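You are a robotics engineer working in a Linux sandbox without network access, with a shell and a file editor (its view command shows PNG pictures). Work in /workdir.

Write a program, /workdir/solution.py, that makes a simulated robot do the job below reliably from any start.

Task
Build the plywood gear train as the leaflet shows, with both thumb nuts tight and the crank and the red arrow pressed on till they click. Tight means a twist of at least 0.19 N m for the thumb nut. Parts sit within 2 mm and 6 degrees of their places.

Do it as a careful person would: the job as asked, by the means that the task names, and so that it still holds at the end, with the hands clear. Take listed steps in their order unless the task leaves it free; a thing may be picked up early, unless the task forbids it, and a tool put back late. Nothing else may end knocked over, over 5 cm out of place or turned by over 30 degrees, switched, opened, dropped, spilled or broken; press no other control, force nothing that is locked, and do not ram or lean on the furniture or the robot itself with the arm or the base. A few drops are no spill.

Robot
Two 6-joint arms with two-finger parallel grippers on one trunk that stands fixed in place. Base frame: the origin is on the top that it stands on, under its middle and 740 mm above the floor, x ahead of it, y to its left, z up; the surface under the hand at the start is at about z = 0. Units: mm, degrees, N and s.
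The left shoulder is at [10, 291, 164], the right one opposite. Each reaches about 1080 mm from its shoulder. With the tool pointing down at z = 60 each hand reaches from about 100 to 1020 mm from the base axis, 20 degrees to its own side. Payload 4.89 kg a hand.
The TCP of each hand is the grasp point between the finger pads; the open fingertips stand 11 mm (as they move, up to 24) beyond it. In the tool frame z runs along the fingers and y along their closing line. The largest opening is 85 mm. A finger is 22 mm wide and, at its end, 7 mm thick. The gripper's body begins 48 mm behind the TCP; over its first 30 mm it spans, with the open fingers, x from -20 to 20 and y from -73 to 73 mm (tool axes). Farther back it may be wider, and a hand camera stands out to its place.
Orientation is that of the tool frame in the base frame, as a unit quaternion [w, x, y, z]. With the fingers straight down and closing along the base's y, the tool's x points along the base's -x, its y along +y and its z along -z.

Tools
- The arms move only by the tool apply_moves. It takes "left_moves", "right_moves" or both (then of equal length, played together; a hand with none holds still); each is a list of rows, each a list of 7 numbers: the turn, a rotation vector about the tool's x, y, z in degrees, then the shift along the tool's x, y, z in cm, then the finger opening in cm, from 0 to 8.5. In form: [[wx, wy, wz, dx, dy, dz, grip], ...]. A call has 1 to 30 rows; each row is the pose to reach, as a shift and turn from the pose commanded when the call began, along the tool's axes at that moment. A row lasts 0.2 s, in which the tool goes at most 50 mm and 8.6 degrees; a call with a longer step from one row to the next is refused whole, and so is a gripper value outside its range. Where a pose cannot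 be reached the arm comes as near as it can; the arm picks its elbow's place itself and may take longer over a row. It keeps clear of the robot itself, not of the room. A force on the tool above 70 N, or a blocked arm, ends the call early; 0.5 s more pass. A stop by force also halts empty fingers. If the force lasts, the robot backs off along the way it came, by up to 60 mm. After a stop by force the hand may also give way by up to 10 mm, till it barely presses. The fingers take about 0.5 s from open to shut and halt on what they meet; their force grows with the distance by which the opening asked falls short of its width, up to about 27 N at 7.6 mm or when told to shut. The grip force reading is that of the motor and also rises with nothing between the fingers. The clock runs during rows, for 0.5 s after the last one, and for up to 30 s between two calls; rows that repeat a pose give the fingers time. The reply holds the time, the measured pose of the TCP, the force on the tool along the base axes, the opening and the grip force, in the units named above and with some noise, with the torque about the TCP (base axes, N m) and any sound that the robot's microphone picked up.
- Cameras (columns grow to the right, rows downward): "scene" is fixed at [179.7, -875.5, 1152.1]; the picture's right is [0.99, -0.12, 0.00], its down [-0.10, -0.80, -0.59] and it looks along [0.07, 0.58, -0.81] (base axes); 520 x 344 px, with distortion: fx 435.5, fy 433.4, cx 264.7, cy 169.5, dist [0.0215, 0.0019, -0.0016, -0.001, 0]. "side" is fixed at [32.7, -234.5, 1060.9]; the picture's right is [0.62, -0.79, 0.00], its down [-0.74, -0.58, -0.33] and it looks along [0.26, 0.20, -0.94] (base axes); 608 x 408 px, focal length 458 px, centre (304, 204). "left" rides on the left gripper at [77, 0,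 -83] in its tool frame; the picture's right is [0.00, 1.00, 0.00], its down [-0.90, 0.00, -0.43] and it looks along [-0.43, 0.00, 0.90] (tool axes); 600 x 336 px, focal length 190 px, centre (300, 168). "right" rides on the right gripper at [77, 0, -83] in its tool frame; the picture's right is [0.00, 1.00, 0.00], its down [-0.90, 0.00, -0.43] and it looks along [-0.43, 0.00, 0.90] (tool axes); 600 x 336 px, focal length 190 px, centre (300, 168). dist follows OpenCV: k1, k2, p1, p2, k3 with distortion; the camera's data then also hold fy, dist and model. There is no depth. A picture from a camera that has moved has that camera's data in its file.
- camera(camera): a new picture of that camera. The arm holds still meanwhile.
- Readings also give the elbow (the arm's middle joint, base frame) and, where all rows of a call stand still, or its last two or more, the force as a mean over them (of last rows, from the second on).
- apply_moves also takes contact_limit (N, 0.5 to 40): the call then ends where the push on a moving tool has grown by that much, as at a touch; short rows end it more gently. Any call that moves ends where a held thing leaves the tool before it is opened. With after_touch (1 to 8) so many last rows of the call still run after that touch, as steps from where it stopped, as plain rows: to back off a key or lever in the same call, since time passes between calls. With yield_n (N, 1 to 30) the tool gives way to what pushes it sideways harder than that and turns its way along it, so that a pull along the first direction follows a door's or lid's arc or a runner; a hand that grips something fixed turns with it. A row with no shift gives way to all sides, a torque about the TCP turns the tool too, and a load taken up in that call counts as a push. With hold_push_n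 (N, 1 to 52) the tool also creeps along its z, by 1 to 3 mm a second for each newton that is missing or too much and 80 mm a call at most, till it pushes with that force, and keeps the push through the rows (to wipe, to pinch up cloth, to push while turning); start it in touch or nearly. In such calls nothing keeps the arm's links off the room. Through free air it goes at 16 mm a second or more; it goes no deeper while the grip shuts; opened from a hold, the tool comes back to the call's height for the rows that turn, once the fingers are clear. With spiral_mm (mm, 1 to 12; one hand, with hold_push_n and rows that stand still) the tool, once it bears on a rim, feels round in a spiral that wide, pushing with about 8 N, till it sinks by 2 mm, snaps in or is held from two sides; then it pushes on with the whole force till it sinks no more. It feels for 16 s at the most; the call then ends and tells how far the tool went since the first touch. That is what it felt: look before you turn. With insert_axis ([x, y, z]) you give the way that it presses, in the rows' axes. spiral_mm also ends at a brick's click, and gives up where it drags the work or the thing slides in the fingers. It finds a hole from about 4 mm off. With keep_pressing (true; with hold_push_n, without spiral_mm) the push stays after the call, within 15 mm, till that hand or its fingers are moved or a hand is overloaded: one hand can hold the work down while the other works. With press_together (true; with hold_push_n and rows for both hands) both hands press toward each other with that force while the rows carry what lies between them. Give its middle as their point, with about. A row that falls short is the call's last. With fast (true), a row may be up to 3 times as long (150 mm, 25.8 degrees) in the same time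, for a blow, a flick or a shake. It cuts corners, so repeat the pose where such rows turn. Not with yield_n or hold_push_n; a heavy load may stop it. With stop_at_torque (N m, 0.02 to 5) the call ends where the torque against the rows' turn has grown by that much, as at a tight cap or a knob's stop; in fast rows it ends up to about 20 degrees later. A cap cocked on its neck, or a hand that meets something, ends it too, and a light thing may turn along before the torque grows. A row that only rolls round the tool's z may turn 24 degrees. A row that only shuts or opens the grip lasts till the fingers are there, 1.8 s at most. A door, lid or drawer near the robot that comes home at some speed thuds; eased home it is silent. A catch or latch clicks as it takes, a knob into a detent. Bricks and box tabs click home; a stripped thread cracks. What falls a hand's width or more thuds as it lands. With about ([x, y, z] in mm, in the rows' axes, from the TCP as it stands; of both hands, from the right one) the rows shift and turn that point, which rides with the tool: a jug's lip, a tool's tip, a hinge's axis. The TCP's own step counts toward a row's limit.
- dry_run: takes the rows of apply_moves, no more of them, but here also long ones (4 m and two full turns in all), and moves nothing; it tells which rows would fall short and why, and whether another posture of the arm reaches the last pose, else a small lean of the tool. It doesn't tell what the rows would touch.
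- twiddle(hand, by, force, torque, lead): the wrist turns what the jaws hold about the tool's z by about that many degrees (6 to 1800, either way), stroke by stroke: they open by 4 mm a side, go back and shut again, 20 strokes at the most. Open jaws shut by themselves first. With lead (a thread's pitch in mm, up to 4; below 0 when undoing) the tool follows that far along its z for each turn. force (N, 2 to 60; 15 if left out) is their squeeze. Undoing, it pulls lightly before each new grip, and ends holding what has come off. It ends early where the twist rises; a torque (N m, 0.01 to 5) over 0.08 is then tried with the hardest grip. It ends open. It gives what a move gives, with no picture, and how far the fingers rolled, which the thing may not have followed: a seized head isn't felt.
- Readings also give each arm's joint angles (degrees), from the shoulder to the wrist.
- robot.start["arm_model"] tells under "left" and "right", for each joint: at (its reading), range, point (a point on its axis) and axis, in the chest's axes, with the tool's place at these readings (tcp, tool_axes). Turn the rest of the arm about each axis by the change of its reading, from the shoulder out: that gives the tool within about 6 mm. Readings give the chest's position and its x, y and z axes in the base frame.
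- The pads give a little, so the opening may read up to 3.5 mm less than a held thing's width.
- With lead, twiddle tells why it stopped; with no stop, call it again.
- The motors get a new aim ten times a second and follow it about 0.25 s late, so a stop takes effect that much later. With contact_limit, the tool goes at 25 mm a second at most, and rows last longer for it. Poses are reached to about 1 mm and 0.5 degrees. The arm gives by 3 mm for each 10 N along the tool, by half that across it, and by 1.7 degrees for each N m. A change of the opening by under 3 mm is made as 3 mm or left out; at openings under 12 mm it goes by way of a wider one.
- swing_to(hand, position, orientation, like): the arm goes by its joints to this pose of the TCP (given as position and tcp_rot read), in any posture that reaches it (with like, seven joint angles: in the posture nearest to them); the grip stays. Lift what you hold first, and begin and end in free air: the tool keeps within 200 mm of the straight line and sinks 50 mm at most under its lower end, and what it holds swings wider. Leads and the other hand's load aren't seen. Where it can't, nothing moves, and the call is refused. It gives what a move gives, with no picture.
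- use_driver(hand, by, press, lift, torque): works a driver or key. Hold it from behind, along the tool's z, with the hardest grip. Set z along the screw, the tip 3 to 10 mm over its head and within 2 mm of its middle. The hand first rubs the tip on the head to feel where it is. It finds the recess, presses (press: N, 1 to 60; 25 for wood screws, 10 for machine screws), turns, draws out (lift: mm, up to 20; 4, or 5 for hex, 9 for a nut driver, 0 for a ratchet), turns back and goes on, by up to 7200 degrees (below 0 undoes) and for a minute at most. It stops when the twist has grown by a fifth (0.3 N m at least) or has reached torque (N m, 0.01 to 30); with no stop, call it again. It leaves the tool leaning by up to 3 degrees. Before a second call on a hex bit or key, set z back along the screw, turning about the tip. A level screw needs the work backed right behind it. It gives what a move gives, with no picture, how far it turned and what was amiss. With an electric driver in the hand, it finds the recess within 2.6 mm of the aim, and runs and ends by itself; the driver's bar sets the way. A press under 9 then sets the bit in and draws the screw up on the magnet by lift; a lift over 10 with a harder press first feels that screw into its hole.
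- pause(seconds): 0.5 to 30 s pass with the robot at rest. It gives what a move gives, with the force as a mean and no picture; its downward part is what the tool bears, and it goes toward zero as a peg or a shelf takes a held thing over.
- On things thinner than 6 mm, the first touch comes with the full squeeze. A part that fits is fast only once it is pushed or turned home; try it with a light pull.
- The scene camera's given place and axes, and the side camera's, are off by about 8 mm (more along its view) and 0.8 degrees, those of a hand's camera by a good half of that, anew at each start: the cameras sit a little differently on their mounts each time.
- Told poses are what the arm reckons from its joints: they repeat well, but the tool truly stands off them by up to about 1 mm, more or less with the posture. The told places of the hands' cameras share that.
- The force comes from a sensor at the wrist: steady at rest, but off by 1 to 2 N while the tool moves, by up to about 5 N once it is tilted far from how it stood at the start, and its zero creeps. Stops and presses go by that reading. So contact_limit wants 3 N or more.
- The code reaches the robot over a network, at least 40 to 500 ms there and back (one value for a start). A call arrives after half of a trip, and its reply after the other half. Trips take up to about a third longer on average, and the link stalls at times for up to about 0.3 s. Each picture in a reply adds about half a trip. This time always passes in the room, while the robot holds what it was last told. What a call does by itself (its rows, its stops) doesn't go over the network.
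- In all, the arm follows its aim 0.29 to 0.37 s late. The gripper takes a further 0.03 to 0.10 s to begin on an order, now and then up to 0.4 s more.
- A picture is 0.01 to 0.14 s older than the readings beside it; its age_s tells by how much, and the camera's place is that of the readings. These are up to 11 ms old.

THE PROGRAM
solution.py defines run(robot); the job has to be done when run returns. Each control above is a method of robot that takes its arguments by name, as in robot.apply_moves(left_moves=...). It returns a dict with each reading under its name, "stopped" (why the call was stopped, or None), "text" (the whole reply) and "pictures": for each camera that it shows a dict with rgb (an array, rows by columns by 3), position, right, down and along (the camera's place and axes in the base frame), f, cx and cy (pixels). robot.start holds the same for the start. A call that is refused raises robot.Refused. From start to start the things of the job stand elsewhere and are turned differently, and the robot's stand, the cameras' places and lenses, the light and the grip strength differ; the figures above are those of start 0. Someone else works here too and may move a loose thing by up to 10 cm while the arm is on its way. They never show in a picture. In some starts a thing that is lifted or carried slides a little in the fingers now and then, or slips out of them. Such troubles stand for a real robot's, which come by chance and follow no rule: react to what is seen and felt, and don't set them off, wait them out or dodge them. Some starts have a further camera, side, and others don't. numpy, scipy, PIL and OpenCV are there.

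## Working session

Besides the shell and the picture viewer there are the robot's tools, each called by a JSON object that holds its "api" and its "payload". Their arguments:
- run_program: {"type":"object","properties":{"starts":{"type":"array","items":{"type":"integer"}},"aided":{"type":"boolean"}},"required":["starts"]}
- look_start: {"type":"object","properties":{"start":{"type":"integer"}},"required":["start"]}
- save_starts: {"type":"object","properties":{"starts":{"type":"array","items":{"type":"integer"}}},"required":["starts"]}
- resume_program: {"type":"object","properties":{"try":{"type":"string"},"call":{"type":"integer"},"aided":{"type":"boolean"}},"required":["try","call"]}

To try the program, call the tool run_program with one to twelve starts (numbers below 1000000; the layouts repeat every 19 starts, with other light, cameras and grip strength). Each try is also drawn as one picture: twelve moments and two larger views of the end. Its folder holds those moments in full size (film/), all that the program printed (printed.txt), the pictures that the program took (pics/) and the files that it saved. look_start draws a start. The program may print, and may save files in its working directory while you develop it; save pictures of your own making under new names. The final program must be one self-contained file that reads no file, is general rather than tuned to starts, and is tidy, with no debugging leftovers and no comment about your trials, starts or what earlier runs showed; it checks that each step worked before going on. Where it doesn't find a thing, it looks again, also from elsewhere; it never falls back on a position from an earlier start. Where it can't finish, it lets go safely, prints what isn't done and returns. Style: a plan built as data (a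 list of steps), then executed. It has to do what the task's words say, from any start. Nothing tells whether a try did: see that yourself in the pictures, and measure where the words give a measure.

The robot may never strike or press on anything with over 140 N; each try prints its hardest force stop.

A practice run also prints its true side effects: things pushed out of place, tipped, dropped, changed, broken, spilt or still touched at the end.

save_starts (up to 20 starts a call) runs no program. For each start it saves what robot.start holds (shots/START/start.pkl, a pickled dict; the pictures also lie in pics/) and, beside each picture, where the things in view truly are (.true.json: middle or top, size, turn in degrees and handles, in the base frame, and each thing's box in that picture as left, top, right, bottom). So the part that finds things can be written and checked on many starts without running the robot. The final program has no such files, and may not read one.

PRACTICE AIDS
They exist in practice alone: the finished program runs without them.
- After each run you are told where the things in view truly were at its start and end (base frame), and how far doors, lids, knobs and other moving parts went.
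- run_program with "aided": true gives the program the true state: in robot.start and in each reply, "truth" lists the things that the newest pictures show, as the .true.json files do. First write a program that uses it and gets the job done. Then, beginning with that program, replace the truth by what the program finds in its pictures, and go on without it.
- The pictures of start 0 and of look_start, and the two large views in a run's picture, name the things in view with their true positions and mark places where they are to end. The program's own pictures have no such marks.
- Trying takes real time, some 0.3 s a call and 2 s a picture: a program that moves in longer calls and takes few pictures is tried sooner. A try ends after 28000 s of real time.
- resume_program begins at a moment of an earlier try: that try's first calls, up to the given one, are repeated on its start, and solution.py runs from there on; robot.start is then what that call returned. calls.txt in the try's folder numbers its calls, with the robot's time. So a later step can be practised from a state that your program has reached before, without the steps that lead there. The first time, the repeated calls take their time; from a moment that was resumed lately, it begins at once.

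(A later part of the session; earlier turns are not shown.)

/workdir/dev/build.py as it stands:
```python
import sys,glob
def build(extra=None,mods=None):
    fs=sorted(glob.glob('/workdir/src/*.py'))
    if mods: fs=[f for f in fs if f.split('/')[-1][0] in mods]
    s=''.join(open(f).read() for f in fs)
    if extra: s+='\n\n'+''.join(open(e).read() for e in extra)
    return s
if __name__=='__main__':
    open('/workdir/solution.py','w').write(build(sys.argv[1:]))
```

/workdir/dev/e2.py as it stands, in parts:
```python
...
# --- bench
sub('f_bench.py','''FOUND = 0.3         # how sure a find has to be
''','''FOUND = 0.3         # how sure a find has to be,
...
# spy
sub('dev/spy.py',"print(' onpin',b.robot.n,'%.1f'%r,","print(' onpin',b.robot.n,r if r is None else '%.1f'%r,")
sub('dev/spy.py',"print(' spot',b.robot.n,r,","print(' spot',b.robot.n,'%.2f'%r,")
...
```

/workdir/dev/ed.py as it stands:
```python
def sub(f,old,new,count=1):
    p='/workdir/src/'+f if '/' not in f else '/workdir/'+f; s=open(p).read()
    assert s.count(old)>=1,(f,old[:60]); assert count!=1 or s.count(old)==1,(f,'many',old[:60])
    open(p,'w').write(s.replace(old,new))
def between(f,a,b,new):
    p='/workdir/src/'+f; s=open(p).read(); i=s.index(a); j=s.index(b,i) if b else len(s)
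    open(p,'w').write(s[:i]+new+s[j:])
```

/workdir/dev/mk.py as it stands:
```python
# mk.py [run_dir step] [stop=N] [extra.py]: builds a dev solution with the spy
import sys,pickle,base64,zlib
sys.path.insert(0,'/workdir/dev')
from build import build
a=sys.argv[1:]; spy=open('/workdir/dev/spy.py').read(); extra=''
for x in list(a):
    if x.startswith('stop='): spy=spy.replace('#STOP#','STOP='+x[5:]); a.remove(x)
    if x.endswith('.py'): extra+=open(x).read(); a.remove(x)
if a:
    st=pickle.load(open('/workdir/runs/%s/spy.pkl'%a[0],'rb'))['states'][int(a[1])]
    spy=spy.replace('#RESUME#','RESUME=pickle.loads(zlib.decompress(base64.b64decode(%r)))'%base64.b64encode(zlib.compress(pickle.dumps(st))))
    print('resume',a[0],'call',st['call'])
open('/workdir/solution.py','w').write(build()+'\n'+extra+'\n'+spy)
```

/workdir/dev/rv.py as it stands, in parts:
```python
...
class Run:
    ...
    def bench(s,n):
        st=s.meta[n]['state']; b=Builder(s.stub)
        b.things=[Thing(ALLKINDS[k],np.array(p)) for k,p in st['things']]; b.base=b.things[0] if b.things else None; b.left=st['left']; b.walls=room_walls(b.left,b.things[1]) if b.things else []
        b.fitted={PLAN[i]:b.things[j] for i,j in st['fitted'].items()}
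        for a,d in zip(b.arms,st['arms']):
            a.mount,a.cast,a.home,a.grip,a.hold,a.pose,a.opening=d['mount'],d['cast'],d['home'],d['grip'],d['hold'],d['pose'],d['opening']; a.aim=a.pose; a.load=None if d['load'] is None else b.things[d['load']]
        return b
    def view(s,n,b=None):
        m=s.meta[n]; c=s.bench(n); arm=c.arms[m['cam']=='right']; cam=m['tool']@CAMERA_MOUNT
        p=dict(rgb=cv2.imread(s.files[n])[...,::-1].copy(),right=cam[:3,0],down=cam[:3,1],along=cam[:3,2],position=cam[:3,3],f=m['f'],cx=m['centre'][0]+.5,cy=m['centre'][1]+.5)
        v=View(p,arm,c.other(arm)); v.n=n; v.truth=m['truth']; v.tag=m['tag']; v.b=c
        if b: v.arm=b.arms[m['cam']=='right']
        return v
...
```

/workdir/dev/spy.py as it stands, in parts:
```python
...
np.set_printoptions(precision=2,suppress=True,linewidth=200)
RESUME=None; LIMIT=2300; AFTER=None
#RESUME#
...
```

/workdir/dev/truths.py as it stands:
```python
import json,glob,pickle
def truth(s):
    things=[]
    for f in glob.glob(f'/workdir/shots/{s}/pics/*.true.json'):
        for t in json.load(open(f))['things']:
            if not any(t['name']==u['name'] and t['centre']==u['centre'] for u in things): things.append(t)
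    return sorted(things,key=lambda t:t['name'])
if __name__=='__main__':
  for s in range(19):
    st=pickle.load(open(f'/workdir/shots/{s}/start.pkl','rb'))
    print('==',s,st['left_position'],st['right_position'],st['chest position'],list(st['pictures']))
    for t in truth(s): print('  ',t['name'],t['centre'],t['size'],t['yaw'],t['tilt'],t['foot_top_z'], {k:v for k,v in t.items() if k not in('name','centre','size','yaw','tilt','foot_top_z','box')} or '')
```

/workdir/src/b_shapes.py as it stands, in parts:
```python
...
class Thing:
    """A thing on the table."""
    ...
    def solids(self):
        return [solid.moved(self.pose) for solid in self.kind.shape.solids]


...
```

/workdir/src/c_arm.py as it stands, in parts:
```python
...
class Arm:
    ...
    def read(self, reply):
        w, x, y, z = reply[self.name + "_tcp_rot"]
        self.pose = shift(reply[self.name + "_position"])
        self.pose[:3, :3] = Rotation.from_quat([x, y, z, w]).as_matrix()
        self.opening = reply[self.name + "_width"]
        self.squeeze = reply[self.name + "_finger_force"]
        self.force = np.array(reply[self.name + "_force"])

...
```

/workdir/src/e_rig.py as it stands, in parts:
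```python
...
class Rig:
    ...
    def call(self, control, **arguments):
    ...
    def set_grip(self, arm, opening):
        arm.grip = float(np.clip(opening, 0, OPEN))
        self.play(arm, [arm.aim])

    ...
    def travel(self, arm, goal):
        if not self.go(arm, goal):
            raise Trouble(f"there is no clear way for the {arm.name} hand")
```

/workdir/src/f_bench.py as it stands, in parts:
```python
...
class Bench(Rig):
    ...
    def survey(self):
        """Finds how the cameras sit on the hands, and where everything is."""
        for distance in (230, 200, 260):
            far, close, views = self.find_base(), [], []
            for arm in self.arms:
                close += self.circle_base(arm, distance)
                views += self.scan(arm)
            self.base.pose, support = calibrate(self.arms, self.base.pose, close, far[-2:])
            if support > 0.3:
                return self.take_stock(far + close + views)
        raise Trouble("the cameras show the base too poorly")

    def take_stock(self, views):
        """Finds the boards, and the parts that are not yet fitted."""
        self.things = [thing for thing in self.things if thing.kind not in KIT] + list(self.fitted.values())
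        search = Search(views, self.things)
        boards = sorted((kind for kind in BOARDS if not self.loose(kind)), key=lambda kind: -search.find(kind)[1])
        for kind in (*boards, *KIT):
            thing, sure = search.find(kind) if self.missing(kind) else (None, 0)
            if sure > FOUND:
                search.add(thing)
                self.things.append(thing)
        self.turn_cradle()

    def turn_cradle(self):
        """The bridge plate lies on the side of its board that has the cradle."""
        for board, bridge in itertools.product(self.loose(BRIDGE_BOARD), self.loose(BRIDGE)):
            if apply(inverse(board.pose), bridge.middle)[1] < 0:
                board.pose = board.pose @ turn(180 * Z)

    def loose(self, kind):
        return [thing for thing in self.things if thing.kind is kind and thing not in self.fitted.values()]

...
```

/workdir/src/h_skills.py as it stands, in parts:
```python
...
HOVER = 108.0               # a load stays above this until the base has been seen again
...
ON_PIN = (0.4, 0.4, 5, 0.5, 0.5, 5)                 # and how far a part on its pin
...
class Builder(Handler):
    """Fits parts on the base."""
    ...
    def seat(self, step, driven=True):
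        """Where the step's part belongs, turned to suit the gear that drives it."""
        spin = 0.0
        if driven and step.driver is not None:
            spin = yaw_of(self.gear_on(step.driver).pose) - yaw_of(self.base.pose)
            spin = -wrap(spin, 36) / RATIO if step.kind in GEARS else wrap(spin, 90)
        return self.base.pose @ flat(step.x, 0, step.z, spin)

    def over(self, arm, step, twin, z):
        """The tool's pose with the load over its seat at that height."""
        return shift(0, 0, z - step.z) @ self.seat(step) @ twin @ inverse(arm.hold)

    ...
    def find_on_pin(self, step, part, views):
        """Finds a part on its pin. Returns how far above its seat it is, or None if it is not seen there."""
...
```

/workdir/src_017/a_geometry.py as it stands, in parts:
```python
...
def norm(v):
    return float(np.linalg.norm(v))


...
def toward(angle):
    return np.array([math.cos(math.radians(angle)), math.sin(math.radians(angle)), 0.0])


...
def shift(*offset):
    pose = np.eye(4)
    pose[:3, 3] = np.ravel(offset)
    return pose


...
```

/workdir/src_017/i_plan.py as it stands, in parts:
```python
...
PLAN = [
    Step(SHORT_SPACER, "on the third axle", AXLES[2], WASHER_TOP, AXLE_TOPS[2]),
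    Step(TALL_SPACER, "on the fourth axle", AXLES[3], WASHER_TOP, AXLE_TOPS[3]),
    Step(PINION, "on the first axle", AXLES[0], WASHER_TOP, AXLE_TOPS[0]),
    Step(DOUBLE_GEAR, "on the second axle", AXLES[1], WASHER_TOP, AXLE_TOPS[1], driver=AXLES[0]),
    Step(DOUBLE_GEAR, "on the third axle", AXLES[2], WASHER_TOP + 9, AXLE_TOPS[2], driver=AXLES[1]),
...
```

```bash
cd /workdir && export OMP_NUM_THREADS=1 OPENBLAS_NUM_THREADS=1 && cat > dev/e3.py <<'E'
from ed import *
sub('f_bench.py','''                self.things.append(thing)
        self.turn_cradle()
''','''                self.things.append(thing)
''')
sub('f_bench.py','''                return self.take_stock(far + close + views)
''','''                self.take_stock(far + close + views)
                return self.turn_cradle()
''')
sub('dev/spy.py','LIMIT=2300','LIMIT=3200')
E
cd dev && python e3.py; cd ..; python - <<'E'
import sys; sys.path.insert(0,'dev')
from truths import truth
print({n:[t['centre'][:2] for t in truth(n) if 'base' in t['name']][0] for n in range(19)})
E
free -m; cat > dev/u3.py <<'E'
# on-pin checks offline: the true ones, and empty pins
exec(open('/workdir/dev/rv.py').read())
def check(name,ns,i,pose=None):
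    R=Run(name); b=R.bench(ns[0]); V=[R.view(n,b) for n in ns]; step=PLAN[i]
    for a in b.arms: a.load=None
    part=b.fitted.get(step) or min(b.loose(step.kind),key=lambda t:norm(t.middle-b.seat(step)[:3,3]))
    if pose: part.pose=b.seat(step,False)
    global fit
    old=fit; S=[]
    def fit(*a,**k):
        r=old(*a,**k); S.append('%.2f'%r[1]); return r
    r=b.find_on_pin(step,part,V); fit=old
    print(name,ns,step.kind.name,r,' '.join(S[1:]))
check('017_start72',[523],12); check('017_start72',[528,531,534],12); check('017_start64',[102,105,108],0)
print('empty')
check('017_start72',[495,498,501],12,1); check('017_start57',[96,99,102],0,1)
for name in('017_start66','017_start70'):
    R=Run(name); ns=[n for n,m in R.meta.items() if 'circle_base' in m['tag']][:3]; R0=R.bench(max(n for n,m in R.meta.items() if not m['state']['fitted']))
    for i in(0,1,2,6,7):
        b=R0; V=[R.view(n,b) for n in ns]; step=PLAN[i]; part=Thing(step.kind,b.seat(step,False))
        for a in b.arms: a.load=None
        print(name,step.kind.name,b.find_on_pin(step,part,V),'%.2f'%max(fit(step.kind,shift(0,0,z)@b.seat(step),V,b.solids(),ON_PIN)[1] for z in range(0,26,3)))
E
python dev/u3.py
```

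```text
{0: [287.0, -39.0], 1: [308.0, 38.0], 2: [231.0, 34.0], 3: [312.0, 42.0], 4: [327.0, 146.0], 5: [274.0, 168.0], 6: [275.0, -51.0], 7: [292.0, 3.0], 8: [330.0, -49.0], 9: [314.0, 50.0], 10: [295.0, 71.0], 11: [268.0, 55.0], 12: [321.0, -31.0], 13: [320.0, 95.0], 14: [281.0, -86.0], 15: [311.0, 139.0], 16: [324.0, 62.0], 17: [322.0, -9.0], 18: [287.0, -57.0]}
               total        used        free      shared  buff/cache   available
Mem:            3984         313        3572          13         326        3671
Swap:              0           0           0
017_start72 [523] crank None 0.21 0.14 0.11 0.11
017_start72 [528, 531, 534] crank 2.0143933277350214 0.18 0.33 0.28 0.15
017_start64 [102, 105, 108] short spacer -0.18862733201742188 0.50 0.50 0.49 0.44 0.41 0.38 0.37 0.34 0.18
empty
017_start72 [495, 498, 501] crank None 0.05 0.06 0.05 0.06
017_start57 [96, 99, 102] short spacer None 0.18 0.18 0.18 0.19 0.18 0.17 0.16 0.14 0.11
017_start66 short spacer None 0.11
017_start66 tall spacer None 0.08
017_start66 drive pinion None 0.08
017_start66 pillar sleeve None 0.05
017_start66 pillar sleeve None 0.07
017_start70 short spacer None 0.13
017_start70 tall spacer None 0.08
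017_start70 drive pinion None 0.07
017_start70 pillar sleeve None 0.07
017_start70 pillar sleeve None 0.06
```

```bash
cd /workdir && cat > dev/x_drop.py <<'E'
# development only: lets go of the load over the base on purpose, to practise the recovery
BASES={0:[287,-39],1:[308,38],2:[231,34],3:[312,42],4:[327,146],5:[274,168],6:[275,-51],7:[292,3],8:[330,-49],9:[314,50],10:[295,71],11:[268,55],12:[321,-31],13:[320,95],14:[281,-86],15:[311,139],16:[324,62],17:[322,-9],18:[287,-57]}
DROPS_AT={4:{1:25,3:0,7:20,11:15},10:{2:15,6:0,9:20,12:0},16:{0:0,4:30,10:0,12:25},18:{3:30,5:15,9:0,11:0}}
_bring=Builder.bring_over
def bring_over(self,arm,step,twin):
    c=[t for t in self.robot.start['truth'] if 'base' in t['name']][0]['centre'][:2]
    todo=DROPS_AT.get(min(BASES,key=lambda n:norm(np.subtract(BASES[n],c))),{}); i=PLAN.index(step)
    if i in todo:
        off=todo.pop(i); a=np.random.default_rng(i+int(self.robot.clock)).uniform(0,360)
        if off: self.travel(arm,shift(off*toward(a))@self.over(arm,step,twin,HOVER))
        else: _bring(self,arm,step,twin)
        print('DROP',step,off,'at',self.robot.n)
        part,arm.load=arm.load,None
        self.set_grip(arm,part.kind.width+12); self.set_grip(arm,0); arm.load=part
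        self.call('pause',seconds=.5)
    _bring(self,arm,step,twin)
Builder.bring_over=bring_over
E
python dev/mk.py dev/x_drop.py
```

```text
(no output)
```

{"api": "run_program", "payload": {"starts": [62,63,64,57,69,61,67,73,75], "aided": true}}

```text
start 62: the program ran to its end; ended at 1388 s after 517 calls; force stops 0; side effects: none; picture: runs/018_start62/film.png
truly, at the start (base frame, mm): gear train base middle [274.0, 168.0, 37.0], turned 178.0 degrees; drive pinion middle [412.0, 645.0, 11.0], turned 2.0 degrees; double gear middle [370.0, 404.0, 24.0], turned 135.0 degrees; double gear middle [197.0, 46.0, 8.0], turned -176.0 degrees; output gear middle [219.0, 280.0, 25.0], turned 0.0 degrees; short spacer middle [481.0, 464.0, 5.0], turned -89.0 degrees; tall spacer middle [282.0, 415.0, 25.0], turned 93.0 degrees; pillar sleeve middle [195.0, -55.0, 18.0], turned 145.0 degrees; pillar sleeve middle [315.0, -141.0, 34.0], turned -168.0 degrees; bridge plate middle [390.0, -181.0, 28.0], turned -92.0 degrees; thumb nut middle [291.0, 17.0, 6.0], turned -115.0 degrees; thumb nut middle [395.0, 32.0, 6.0], turned 175.0 degrees; crank middle [297.0, -214.0, 27.0], turned -62.0 degrees; arrow middle [250.0, -122.0, 22.0], turned 27.0 degrees; gear train leaflet middle [598.0, 115.0, 133.0], turned -90.0 degrees; gear parts board middle [326.0, 453.0, 8.0], turned -89.0 degrees
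truly, at the end (base frame, mm): gear train base middle [273.0, 169.0, 37.0], turned 178.0 degrees; drive pinion middle [337.0, 167.0, 56.0], turned 178.0 degrees; double gear middle [252.0, 170.0, 39.0], turned -2.0 degrees; double gear middle [295.0, 168.0, 30.0], turned -2.0 degrees; output gear middle [210.0, 172.0, 65.0], turned 177.0 degrees; short spacer middle [252.0, 170.0, 27.0], turned -90.0 degrees; tall spacer middle [210.0, 172.0, 31.0], turned 66.0 degrees; pillar sleeve middle [385.0, 164.0, 38.0], turned -133.0 degrees; pillar sleeve middle [162.0, 173.0, 38.0], turned -115.0 degrees; bridge plate middle [273.0, 169.0, 59.0], turned 178.0 degrees; thumb nut middle [162.0, 173.0, 68.0], turned 133.0 degrees; thumb nut middle [385.0, 165.0, 68.0], turned 43.0 degrees; crank middle [338.0, 179.0, 91.0], turned 178.0 degrees; arrow middle [210.0, 183.0, 86.0], turned 177.0 degrees; gear parts board middle [326.0, 453.0, 8.0], turned -89.0 degrees; bridge parts board middle [328.0, -179.0, 13.0], turned -92.0 degrees
['step 12 '] ['#189 the fingers did not close on the double gear as they shou'] ['The gear train is built.', 'END clock 1387.9 cpu 54 MB 350']

start 63: the program ran to its end; ended at 1233 s after 514 calls; force stops 0; side effects: none; picture: runs/018_start63/film.png
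truly, at the start (base frame, mm): gear train base middle [275.0, -51.0, 37.0], turned -81.0 degrees; drive pinion middle [361.0, 422.0, 11.0], turned 1.0 degrees; double gear middle [361.0, 249.0, 24.0], turned -79.0 degrees; double gear middle [465.0, 253.0, 8.0], turned 20.0 degrees; output gear middle [427.0, 149.0, 34.0], turned -84.0 degrees; short spacer middle [243.0, 356.0, 21.0], turned -72.0 degrees; tall spacer middle [296.0, 290.0, 25.0], turned -154.0 degrees; pillar sleeve middle [167.0, 62.0, 18.0], turned 119.0 degrees; pillar sleeve middle [297.0, -331.0, 34.0], turned -88.0 degrees; bridge plate middle [359.0, -380.0, 28.0], turned -88.0 degrees; thumb nut middle [250.0, -536.0, 6.0], turned -86.0 degrees; thumb nut middle [166.0, -253.0, 6.0], turned 64.0 degrees; crank middle [294.0, -389.0, 27.0], turned -88.0 degrees; arrow middle [163.0, -157.0, 6.0], turned -155.0 degrees; gear train leaflet middle [618.0, -100.0, 133.0], turned -90.0 degrees; bridge parts board middle [297.0, -383.0, 13.0], turned -88.0 degrees
truly, at the end (base frame, mm): gear train base middle [272.0, -52.0, 37.0], turned -81.0 degrees; drive pinion middle [263.0, 11.0, 56.0], turned 8.0 degrees; double gear middle [269.0, -31.0, 30.0], turned 146.0 degrees; double gear middle [276.0, -73.0, 39.0], turned 75.0 degrees; output gear middle [282.0, -115.0, 65.0], turned 109.0 degrees; short spacer middle [276.0, -73.0, 27.0], turned -161.0 degrees; tall spacer middle [282.0, -115.0, 31.0], turned 67.0 degrees; pillar sleeve middle [255.0, 59.0, 38.0], turned -26.0 degrees; pillar sleeve middle [290.0, -162.0, 38.0], turned -175.0 degrees; bridge plate middle [272.0, -52.0, 59.0], turned 99.0 degrees; thumb nut middle [290.0, -163.0, 68.0], turned -90.0 degrees; thumb nut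 middle [255.0, 59.0, 68.0], turned -79.0 degrees; crank middle [251.0, 10.0, 91.0], turned -82.0 degrees; arrow middle [272.0, -119.0, 86.0], turned -72.0 degrees; bridge parts board middle [297.0, -383.0, 13.0], turned -88.0 degrees; gear parts board middle [316.0, 241.0, 8.0], turned -92.0 degrees
['step 12 '] [] ['The gear train is built.', 'END clock 1233.1 cpu 53 MB 354']

start 64: the program ran to its end; ended at 1791 s after 759 calls; force stops 0; side effects: none; picture: runs/018_start64/film.png
truly, at the start (base frame, mm): gear train base middle [292.0, 3.0, 37.0], turned -84.0 degrees; drive pinion middle [187.0, 475.0, 34.0], turned -76.0 degrees; double gear middle [305.0, 341.0, 24.0], turned 14.0 degrees; double gear middle [172.0, -63.0, 8.0], turned 125.0 degrees; output gear middle [160.0, 363.0, 35.0], turned 28.0 degrees; short spacer middle [129.0, 297.0, 5.0], turned -76.0 degrees; tall spacer middle [243.0, 339.0, 25.0], turned 49.0 degrees; pillar sleeve middle [149.0, -298.0, 18.0], turned -29.0 degrees; pillar sleeve middle [288.0, -276.0, 34.0], turned 45.0 degrees; bridge plate middle [332.0, -305.0, 28.0], turned -90.0 degrees; thumb nut middle [391.0, -186.0, 6.0], turned 52.0 degrees; thumb nut middle [239.0, -430.0, 22.0], turned -173.0 degrees; crank middle [234.0, -320.0, 27.0], turned 179.0 degrees; arrow middle [149.0, -348.0, 6.0], turned -161.0 degrees; gear train leaflet middle [561.0, -44.0, 133.0], turned -90.0 degrees
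truly, at the end (base frame, mm): gear train base middle [292.0, 3.0, 37.0], turned -84.0 degrees; drive pinion middle [286.0, 66.0, 56.0], turned 57.0 degrees; double gear middle [294.0, -19.0, 39.0], turned 84.0 degrees; double gear middle [290.0, 24.0, 30.0], turned 116.0 degrees; output gear middle [298.0, -61.0, 65.0], turned 105.0 degrees; short spacer middle [294.0, -19.0, 27.0], turned -139.0 degrees; tall spacer middle [299.0, -61.0, 31.0], turned -168.0 degrees; pillar sleeve middle [149.0, -298.0, 18.0], turned -29.0 degrees; pillar sleeve middle [281.0, 114.0, 38.0], turned -150.0 degrees; bridge plate middle [332.0, -305.0, 28.0], turned -90.0 degrees; thumb nut middle [391.0, -186.0, 6.0], turned 52.0 degrees; thumb nut middle [239.0, -430.0, 22.0], turned -173.0 degrees; crank middle [234.0, -320.0, 27.0], turned 179.0 degrees; arrow middle [149.0, -348.0, 6.0], turned -161.0 degrees; gear parts board middle [270.0, 290.0, 8.0], turned -90.0 degrees; bridge parts board middle [270.0, -305.0, 13.0], turned -90.0 degrees
['step 7 t'] ['#294 the pillar sleeve is no longer where it was', '#360 the pillar sleeve is no longer where it was', '#426 the pillar sleeve is no longer where it was', '#493 the pillar sleeve is no longer where it was', '#559 the pillar sleeve is no longer where it was', '#625 the pillar sleeve is no longer where it was', '#692 the pillar sleeve is no longer where it was', '#758 the pillar sleeve is no longer where it was'] ['Stopped, because the pillar sleeve on the second post went w', 'END clock 1790.4 cpu 391 MB 346']

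start 57: the program ran to its end; ended at 1108 s after 449 calls; force stops 0; side effects: none; picture: runs/018_start57/film.png
truly, at the start (base frame, mm): gear train base middle [287.0, -39.0, 37.0], turned 170.0 degrees; drive pinion middle [475.0, 195.0, 34.0], turned 13.0 degrees; double gear middle [360.0, 255.0, 24.0], turned -25.0 degrees; double gear middle [391.0, 140.0, 24.0], turned 80.0 degrees; output gear middle [177.0, 340.0, 25.0], turned -135.0 degrees; short spacer middle [320.0, 415.0, 5.0], turned 49.0 degrees; tall spacer middle [295.0, 263.0, 25.0], turned -92.0 degrees; pillar sleeve middle [192.0, -252.0, 18.0], turned -161.0 degrees; pillar sleeve middle [319.0, -353.0, 34.0], turned 39.0 degrees; bridge plate middle [409.0, -360.0, 28.0], turned -83.0 degrees; thumb nut middle [204.0, -346.0, 6.0], turned -175.0 degrees; thumb nut middle [240.0, -482.0, 6.0], turned 131.0 degrees; crank middle [325.0, -403.0, 27.0], turned 46.0 degrees; arrow middle [248.0, -205.0, 6.0], turned 107.0 degrees; gear train leaflet middle [576.0, -71.0, 133.0], turned -88.0 degrees; bridge parts board middle [347.0, -367.0, 13.0], turned -83.0 degrees
truly, at the end (base frame, mm): gear train base middle [286.0, -40.0, 37.0], turned 169.0 degrees; drive pinion middle [349.0, -51.0, 56.0], turned -12.0 degrees; double gear middle [265.0, -36.0, 39.0], turned -12.0 degrees; double gear middle [307.0, -44.0, 30.0], turned -11.0 degrees; output gear middle [223.0, -28.0, 65.0], turned -9.0 degrees; tall spacer middle [224.0, -28.0, 31.0], turned 162.0 degrees; pillar sleeve middle [397.0, -60.0, 38.0], turned -170.0 degrees; pillar sleeve middle [176.0, -19.0, 38.0], turned -170.0 degrees; bridge plate middle [287.0, -40.0, 59.0], turned 169.0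 degrees; thumb nut middle [397.0, -60.0, 68.0], turned 146.0 degrees; thumb nut middle [240.0, -482.0, 6.0], turned 131.0 degrees; crank middle [325.0, -403.0, 27.0], turned 46.0 degrees; arrow middle [248.0, -205.0, 6.0], turned 107.0 degrees; bridge parts board middle [347.0, -367.0, 13.0], turned -83.0 degrees; gear parts board middle [340.0, 239.0, 8.0], turned -92.0 degrees
['step 10 '] ['#348 there is no clear way for the right hand', '#362 there is no clear way for the right hand', '#376 there is no clear way for the right hand', '#390 there is no clear way for the right hand', '#404 there is no clear way for the right hand', '#418 there is no clear way for the right hand', '#432 there is no clear way for the right hand', '#446 there is no clear way for the right hand'] ['Stopped, because the thumb nut tight on the second post went', 'END clock 1107.5 cpu 129 MB 347']

start 69: the program ran to its end; ended at 1143 s after 570 calls; force stops 0; side effects: none; picture: runs/018_start69/film.png
truly, at the start (base frame, mm): gear train base middle [321.0, -31.0, 37.0], turned -154.0 degrees; drive pinion middle [382.0, 399.0, 34.0], turned -96.0 degrees; double gear middle [354.0, 194.0, 24.0], turned -6.0 degrees; double gear middle [232.0, 387.0, 17.0], turned -113.0 degrees; output gear middle [258.0, 170.0, 41.0], turned -78.0 degrees; short spacer middle [404.0, 270.0, 5.0], turned 23.0 degrees; tall spacer middle [298.0, 275.0, 25.0], turned 8.0 degrees; pillar sleeve middle [431.0, -357.0, 18.0], turned 148.0 degrees; pillar sleeve middle [334.0, -377.0, 34.0], turned 76.0 degrees; bridge plate middle [374.0, -380.0, 28.0], turned -92.0 degrees; thumb nut middle [211.0, -426.0, 12.0], turned 62.0 degrees; thumb nut middle [220.0, -185.0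, 6.0], turned -50.0 degrees; crank middle [277.0, -365.0, 27.0], turned 18.0 degrees; arrow middle [440.0, -204.0, 6.0], turned 118.0 degrees; gear train leaflet middle [602.0, -36.0, 133.0], turned -85.0 degrees; bridge parts board middle [312.0, -377.0, 13.0], turned -92.0 degrees
truly, at the end (base frame, mm): gear train base middle [321.0, -31.0, 37.0], turned -154.0 degrees; drive pinion middle [378.0, -3.0, 56.0], turned 26.0 degrees; double gear middle [340.0, -22.0, 30.0], turned 167.0 degrees; double gear middle [301.0, -40.0, 39.0], turned 26.0 degrees; output gear middle [263.0, -59.0, 65.0], turned 26.0 degrees; tall spacer middle [263.0, -59.0, 31.0], turned 3.0 degrees; pillar sleeve middle [421.0, 19.0, 38.0], turned 166.0 degrees; pillar sleeve middle [220.0, -80.0, 38.0], turned -83.0 degrees; bridge plate middle [321.0, -31.0, 59.0], turned 26.0 degrees; thumb nut middle [219.0, -80.0, 68.0], turned 41.0 degrees; thumb nut middle [421.0, 19.0, 68.0], turned 173.0 degrees; crank middle [277.0, -365.0, 27.0], turned 18.0 degrees; arrow middle [440.0, -204.0, 6.0], turned 118.0 degrees; bridge parts board middle [312.0, -377.0, 13.0], turned -92.0 degrees; gear parts board middle [302.0, 247.0, 8.0], turned -85.0 degrees
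['step 10 '] ['#159 the fingers did not close on the double gear as they shou', '#434 the thumb nut seems to have moved', '#493 the thumb nut is not down on its seat', '#504 neither hand can take the thumb nut where it lies', '#514 neither hand can take the thumb nut where it lies', '#524 neither hand can take the thumb nut where it lies', '#535 neither hand can take the thumb nut where it lies', '#558 neither hand can take the thumb nut where it lies', '#568 neither hand can take the thumb nut where it lies'] ['Stopped, because the thumb nut tight on the second post went', 'END clock 1143.4 cpu 102 MB 347']

start 61: the program ran to its end; ended at 801 s after 418 calls; force stops 0; side effects: none; picture: runs/018_start61/film.png
truly, at the start (base frame, mm): gear train base middle [327.0, 146.0, 37.0], turned -92.0 degrees; drive pinion middle [445.0, 550.0, 34.0], turned -106.0 degrees; double gear middle [355.0, 445.0, 24.0], turned -74.0 degrees; double gear middle [221.0, 175.0, 8.0], turned -43.0 degrees; output gear middle [224.0, 547.0, 41.0], turned 128.0 degrees; short spacer middle [311.0, 519.0, 21.0], turned 174.0 degrees; tall spacer middle [290.0, 469.0, 25.0], turned -49.0 degrees; pillar sleeve middle [426.0, -81.0, 18.0], turned -149.0 degrees; pillar sleeve middle [290.0, -97.0, 34.0], turned 27.0 degrees; bridge plate middle [368.0, -152.0, 28.0], turned -91.0 degrees; thumb nut middle [322.0, -327.0, 6.0], turned -65.0 degrees; thumb nut middle [200.0, -172.0, 6.0], turned 50.0 degrees; crank middle [291.0, -163.0, 27.0], turned -103.0 degrees; arrow middle [206.0, -59.0, 6.0], turned 163.0 degrees; gear train leaflet middle [589.0, 197.0, 133.0], turned -94.0 degrees; gear parts board middle [312.0, 433.0, 8.0], turned -87.0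 degrees
truly, at the end (base frame, mm): gear train base middle [327.0, 145.0, 37.0], turned -92.0 degrees; drive pinion middle [330.0, 209.0, 56.0], turned 91.0 degrees; double gear middle [326.0, 124.0, 39.0], turned 88.0 degrees; double gear middle [328.0, 166.0, 30.0], turned 88.0 degrees; output gear middle [324.0, 81.0, 65.0], turned 88.0 degrees; short spacer middle [326.0, 123.0, 27.0], turned -70.0 degrees; tall spacer middle [324.0, 81.0, 31.0], turned 65.0 degrees; pillar sleeve middle [332.0, 257.0, 38.0], turned -53.0 degrees; pillar sleeve middle [337.0, 45.0, 38.0], turned 32.0 degrees; bridge plate middle [368.0, -152.0, 28.0], turned -91.0 degrees; thumb nut middle [322.0, -327.0, 6.0], turned -65.0 degrees; thumb nut middle [200.0, -172.0, 6.0], turned 50.0 degrees; crank middle [291.0, -163.0, 27.0], turned -103.0 degrees; arrow middle [206.0, -59.0, 6.0], turned 163.0 degrees; gear parts board middle [312.0, 433.0, 8.0], turned -87.0 degrees; gear train leaflet middle [589.0, 197.0, 133.0], turned -94.0 degrees
['step 7 t'] ['#113 the tall spacer slipped out of the fingers', '#193 the double gear slipped out of the fingers', '#324 the pillar sleeve slipped out of the fingers', '#338 neither hand can take the pillar sleeve where it lies', '#351 neither hand can take the pillar sleeve where it lies', '#364 neither hand can take the pillar sleeve where it lies', '#377 neither hand can take the pillar sleeve where it lies', '#390 neither hand can take the pillar sleeve where it lies', '#403 neither hand can take the pillar sleeve where it lies'] ['Stopped, because the pillar sleeve on the second post went w', 'END clock 801.0 cpu 94 MB 351']

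start 67: the program ran to its end; ended at 432 s after 218 calls; force stops 0; side effects: none; picture: runs/018_start67/film.png
truly, at the start (base frame, mm): gear train base middle [295.0, 71.0, 37.0], turned 33.0 degrees; drive pinion middle [334.0, 234.0, 50.0], turned 69.0 degrees; double gear middle [355.0, 390.0, 24.0], turned -108.0 degrees; double gear middle [168.0, 274.0, 8.0], turned -83.0 degrees; output gear middle [415.0, 252.0, 41.0], turned -64.0 degrees; short spacer middle [196.0, 411.0, 5.0], turned 129.0 degrees; tall spacer middle [311.0, 325.0, 25.0], turned -128.0 degrees; pillar sleeve middle [337.0, -389.0, 34.0], turned 17.0 degrees; pillar sleeve middle [287.0, -227.0, 34.0], turned -83.0 degrees; bridge plate middle [392.0, -270.0, 28.0], turned -89.0 degrees; thumb nut middle [198.0, -139.0, 6.0], turned 92.0 degrees; thumb nut middle [370.0, -86.0, 6.0], turned 36.0 degrees; crank middle [300.0, -308.0, 27.0], turned -59.0 degrees; arrow middle [277.0, -181.0, 22.0], turned 106.0 degrees; gear train leaflet middle [585.0, 99.0, 133.0], turned -85.0 degrees; gear parts board middle [341.0, 338.0, 8.0], turned -91.0 degrees
truly, at the end (base frame, mm): gear train base middle [295.0, 71.0, 37.0], turned 33.0 degrees; drive pinion middle [334.0, 234.0, 50.0], turned 69.0 degrees; double gear middle [355.0, 390.0, 24.0], turned -108.0 degrees; double gear middle [168.0, 274.0, 8.0], turned -83.0 degrees; output gear middle [415.0, 252.0, 41.0], turned -64.0 degrees; short spacer middle [313.0, 82.0, 27.0], turned 147.0 degrees; tall spacer middle [305.0, 237.0, 25.0], turned 10.0 degrees; pillar sleeve middle [337.0, -389.0, 34.0], turned 17.0 degrees; pillar sleeve middle [287.0, -227.0, 34.0], turned -83.0 degrees; bridge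 plate middle [392.0, -270.0, 28.0], turned -89.0 degrees; thumb nut middle [370.0, -86.0, 6.0], turned 36.0 degrees; crank middle [300.0, -308.0, 27.0], turned -59.0 degrees; arrow middle [277.0, -181.0, 22.0], turned 106.0 degrees; gear parts board middle [341.0, 338.0, 8.0], turned -91.0 degrees; bridge parts board middle [330.0, -271.0, 13.0], turned -89.0 degrees
['step 1 t'] ['#121 the tall spacer slipped out of the fingers', '#138 neither hand can take the tall spacer where it lies', '#151 neither hand can take the tall spacer where it lies', '#164 neither hand can take the tall spacer where it lies', '#177 neither hand can take the tall spacer where it lies', '#190 neither hand can take the tall spacer where it lies', '#203 neither hand can take the tall spacer where it lies', '#216 neither hand can take the tall spacer where it lies'] ['Stopped, because the tall spacer on the fourth axle went wro', 'END clock 432.0 cpu 55 MB 290']

start 73: the program ran to its end; ended at 1891 s after 745 calls; force stops 0; side effects: none; picture: runs/018_start73/film.png
truly, at the start (base frame, mm): gear train base middle [324.0, 62.0, 37.0], turned -2.0 degrees; drive pinion middle [250.0, 165.0, 34.0], turned -178.0 degrees; double gear middle [346.0, 356.0, 24.0], turned -81.0 degrees; double gear middle [180.0, 364.0, 8.0], turned 55.0 degrees; output gear middle [380.0, 245.0, 41.0], turned -161.0 degrees; short spacer middle [465.0, 427.0, 5.0], turned -157.0 degrees; tall spacer middle [274.0, 365.0, 25.0], turned 180.0 degrees; pillar sleeve middle [370.0, -50.0, 18.0], turned 12.0 degrees; pillar sleeve middle [315.0, -241.0, 34.0], turned -59.0 degrees; bridge plate middle [361.0, -269.0, 28.0], turned -90.0 degrees; thumb nut middle [172.0, -120.0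, 6.0], turned 4.0 degrees; thumb nut middle [431.0, -238.0, 6.0], turned 5.0 degrees; crank middle [296.0, -280.0, 27.0], turned -83.0 degrees; arrow middle [307.0, -143.0, 22.0], turned -156.0 degrees; gear train leaflet middle [612.0, 96.0, 133.0], turned -90.0 degrees; bridge parts board middle [299.0, -269.0, 13.0], turned -90.0 degrees
truly, at the end (base frame, mm): gear train base middle [328.0, 61.0, 37.0], turned -2.0 degrees; drive pinion middle [265.0, 62.0, 56.0], turned -3.0 degrees; double gear middle [307.0, 61.0, 30.0], turned 178.0 degrees; double gear middle [350.0, 60.0, 39.0], turned -1.0 degrees; output gear middle [392.0, 59.0, 65.0], turned -2.0 degrees; tall spacer middle [392.0, 59.0, 31.0], turned 58.0 degrees; pillar sleeve middle [217.0, 64.0, 38.0], turned 67.0 degrees; pillar sleeve middle [440.0, 58.0, 38.0], turned 67.0 degrees; bridge plate middle [328.0, 61.0, 59.0], turned -2.0 degrees; thumb nut middle [217.0, 64.0, 68.0], turned 43.0 degrees; thumb nut middle [440.0, 58.0, 68.0], turned -64.0 degrees; crank middle [314.0, -21.0, 9.0], turned 174.0 degrees; arrow middle [392.0, 48.0, 86.0], turned -2.0 degrees; gear parts board middle [302.0, 348.0, 8.0], turned -94.0 degrees; bridge parts board middle [299.0, -269.0, 13.0], turned -90.0 degrees
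['step 12 '] ['#94 the short spacer slipped out of the fingers', '#229 the double gear slipped out of the fingers', '#435 the thumb nut slipped out of the fingers', '#454 the thumb nut slipped out of the fingers', '#557 the crank slipped out of the fingers', '#586 neither hand can take the crank where it lies', '#612 neither hand can take the crank where it lies', '#638 neither hand can take the crank where it lies', '#664 neither hand can take the crank where it lies'] ['Stopped, because the crank pressed on the drive pinion went ', 'END clock 1890.9 cpu 98 MB 352']

start 75: the program ran to its end; ended at 1481 s after 605 calls; force stops 0; side effects: none; picture: runs/018_start75/film.png
truly, at the start (base frame, mm): gear train base middle [287.0, -57.0, 37.0], turned 67.0 degrees; drive pinion middle [461.0, 188.0, 34.0], turned -166.0 degrees; double gear middle [364.0, 250.0, 24.0], turned -77.0 degrees; double gear middle [235.0, 144.0, 24.0], turned 111.0 degrees; output gear middle [368.0, 160.0, 41.0], turned -90.0 degrees; short spacer middle [433.0, 107.0, 5.0], turned -31.0 degrees; tall spacer middle [273.0, 292.0, 25.0], turned 105.0 degrees; pillar sleeve middle [467.0, -356.0, 18.0], turned -105.0 degrees; pillar sleeve middle [336.0, -303.0, 34.0], turned -87.0 degrees; bridge plate middle [398.0, -352.0, 28.0], turned -87.0 degrees; thumb nut middle [183.0, -270.0, 6.0], turned -165.0 degrees; thumb nut middle [208.0, -391.0, 6.0], turned -168.0 degrees; crank middle [331.0, -354.0, 27.0], turned 104.0 degrees; arrow middle [289.0, -553.0, 6.0], turned -15.0 degrees; gear train leaflet middle [614.0, -39.0, 133.0], turned -90.0 degrees; bridge parts board middle [337.0, -355.0, 13.0], turned -87.0 degrees
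truly, at the end (base frame, mm): gear train base middle [283.0, -60.0, 37.0], turned 66.0 degrees; drive pinion middle [257.0, -118.0, 56.0], turned 156.0 degrees; double gear middle [291.0, -40.0, 39.0], turned 43.0 degrees; double gear middle [274.0, -79.0, 30.0], turned 113.0 degrees; output gear middle [309.0, -1.0, 65.0], turned 76.0 degrees; short spacer middle [292.0, -40.0, 27.0], turned -159.0 degrees; pillar sleeve middle [328.0, 43.0, 38.0], turned 161.0 degrees; pillar sleeve middle [237.0, -163.0, 38.0], turned -66.0 degrees; bridge plate middle [283.0, -60.0, 59.0], turned 66.0 degrees; thumb nut middle [238.0, -162.0, 68.0], turned -49.0 degrees; thumb nut middle [328.0, 43.0, 68.0], turned -165.0 degrees; crank middle [268.0, -123.0, 91.0], turned 66.0 degrees; arrow middle [319.0, -4.0, 86.0], turned 76.0 degrees; gear parts board middle [320.0, 240.0, 8.0], turned -90.0 degrees; bridge parts board middle [337.0, -355.0, 13.0], turned -87.0 degrees
['step 12 '] ['#162 the double gear slipped out of the fingers', '#243 the output gear slipped out of the fingers', '#264 the output gear seems to have moved', '#398 the thumb nut slipped out of the fingers', '#529 the arrow slipped out of the fingers'] ['The gear train is built.', 'END clock 1480.9 cpu 55 MB 347']
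```

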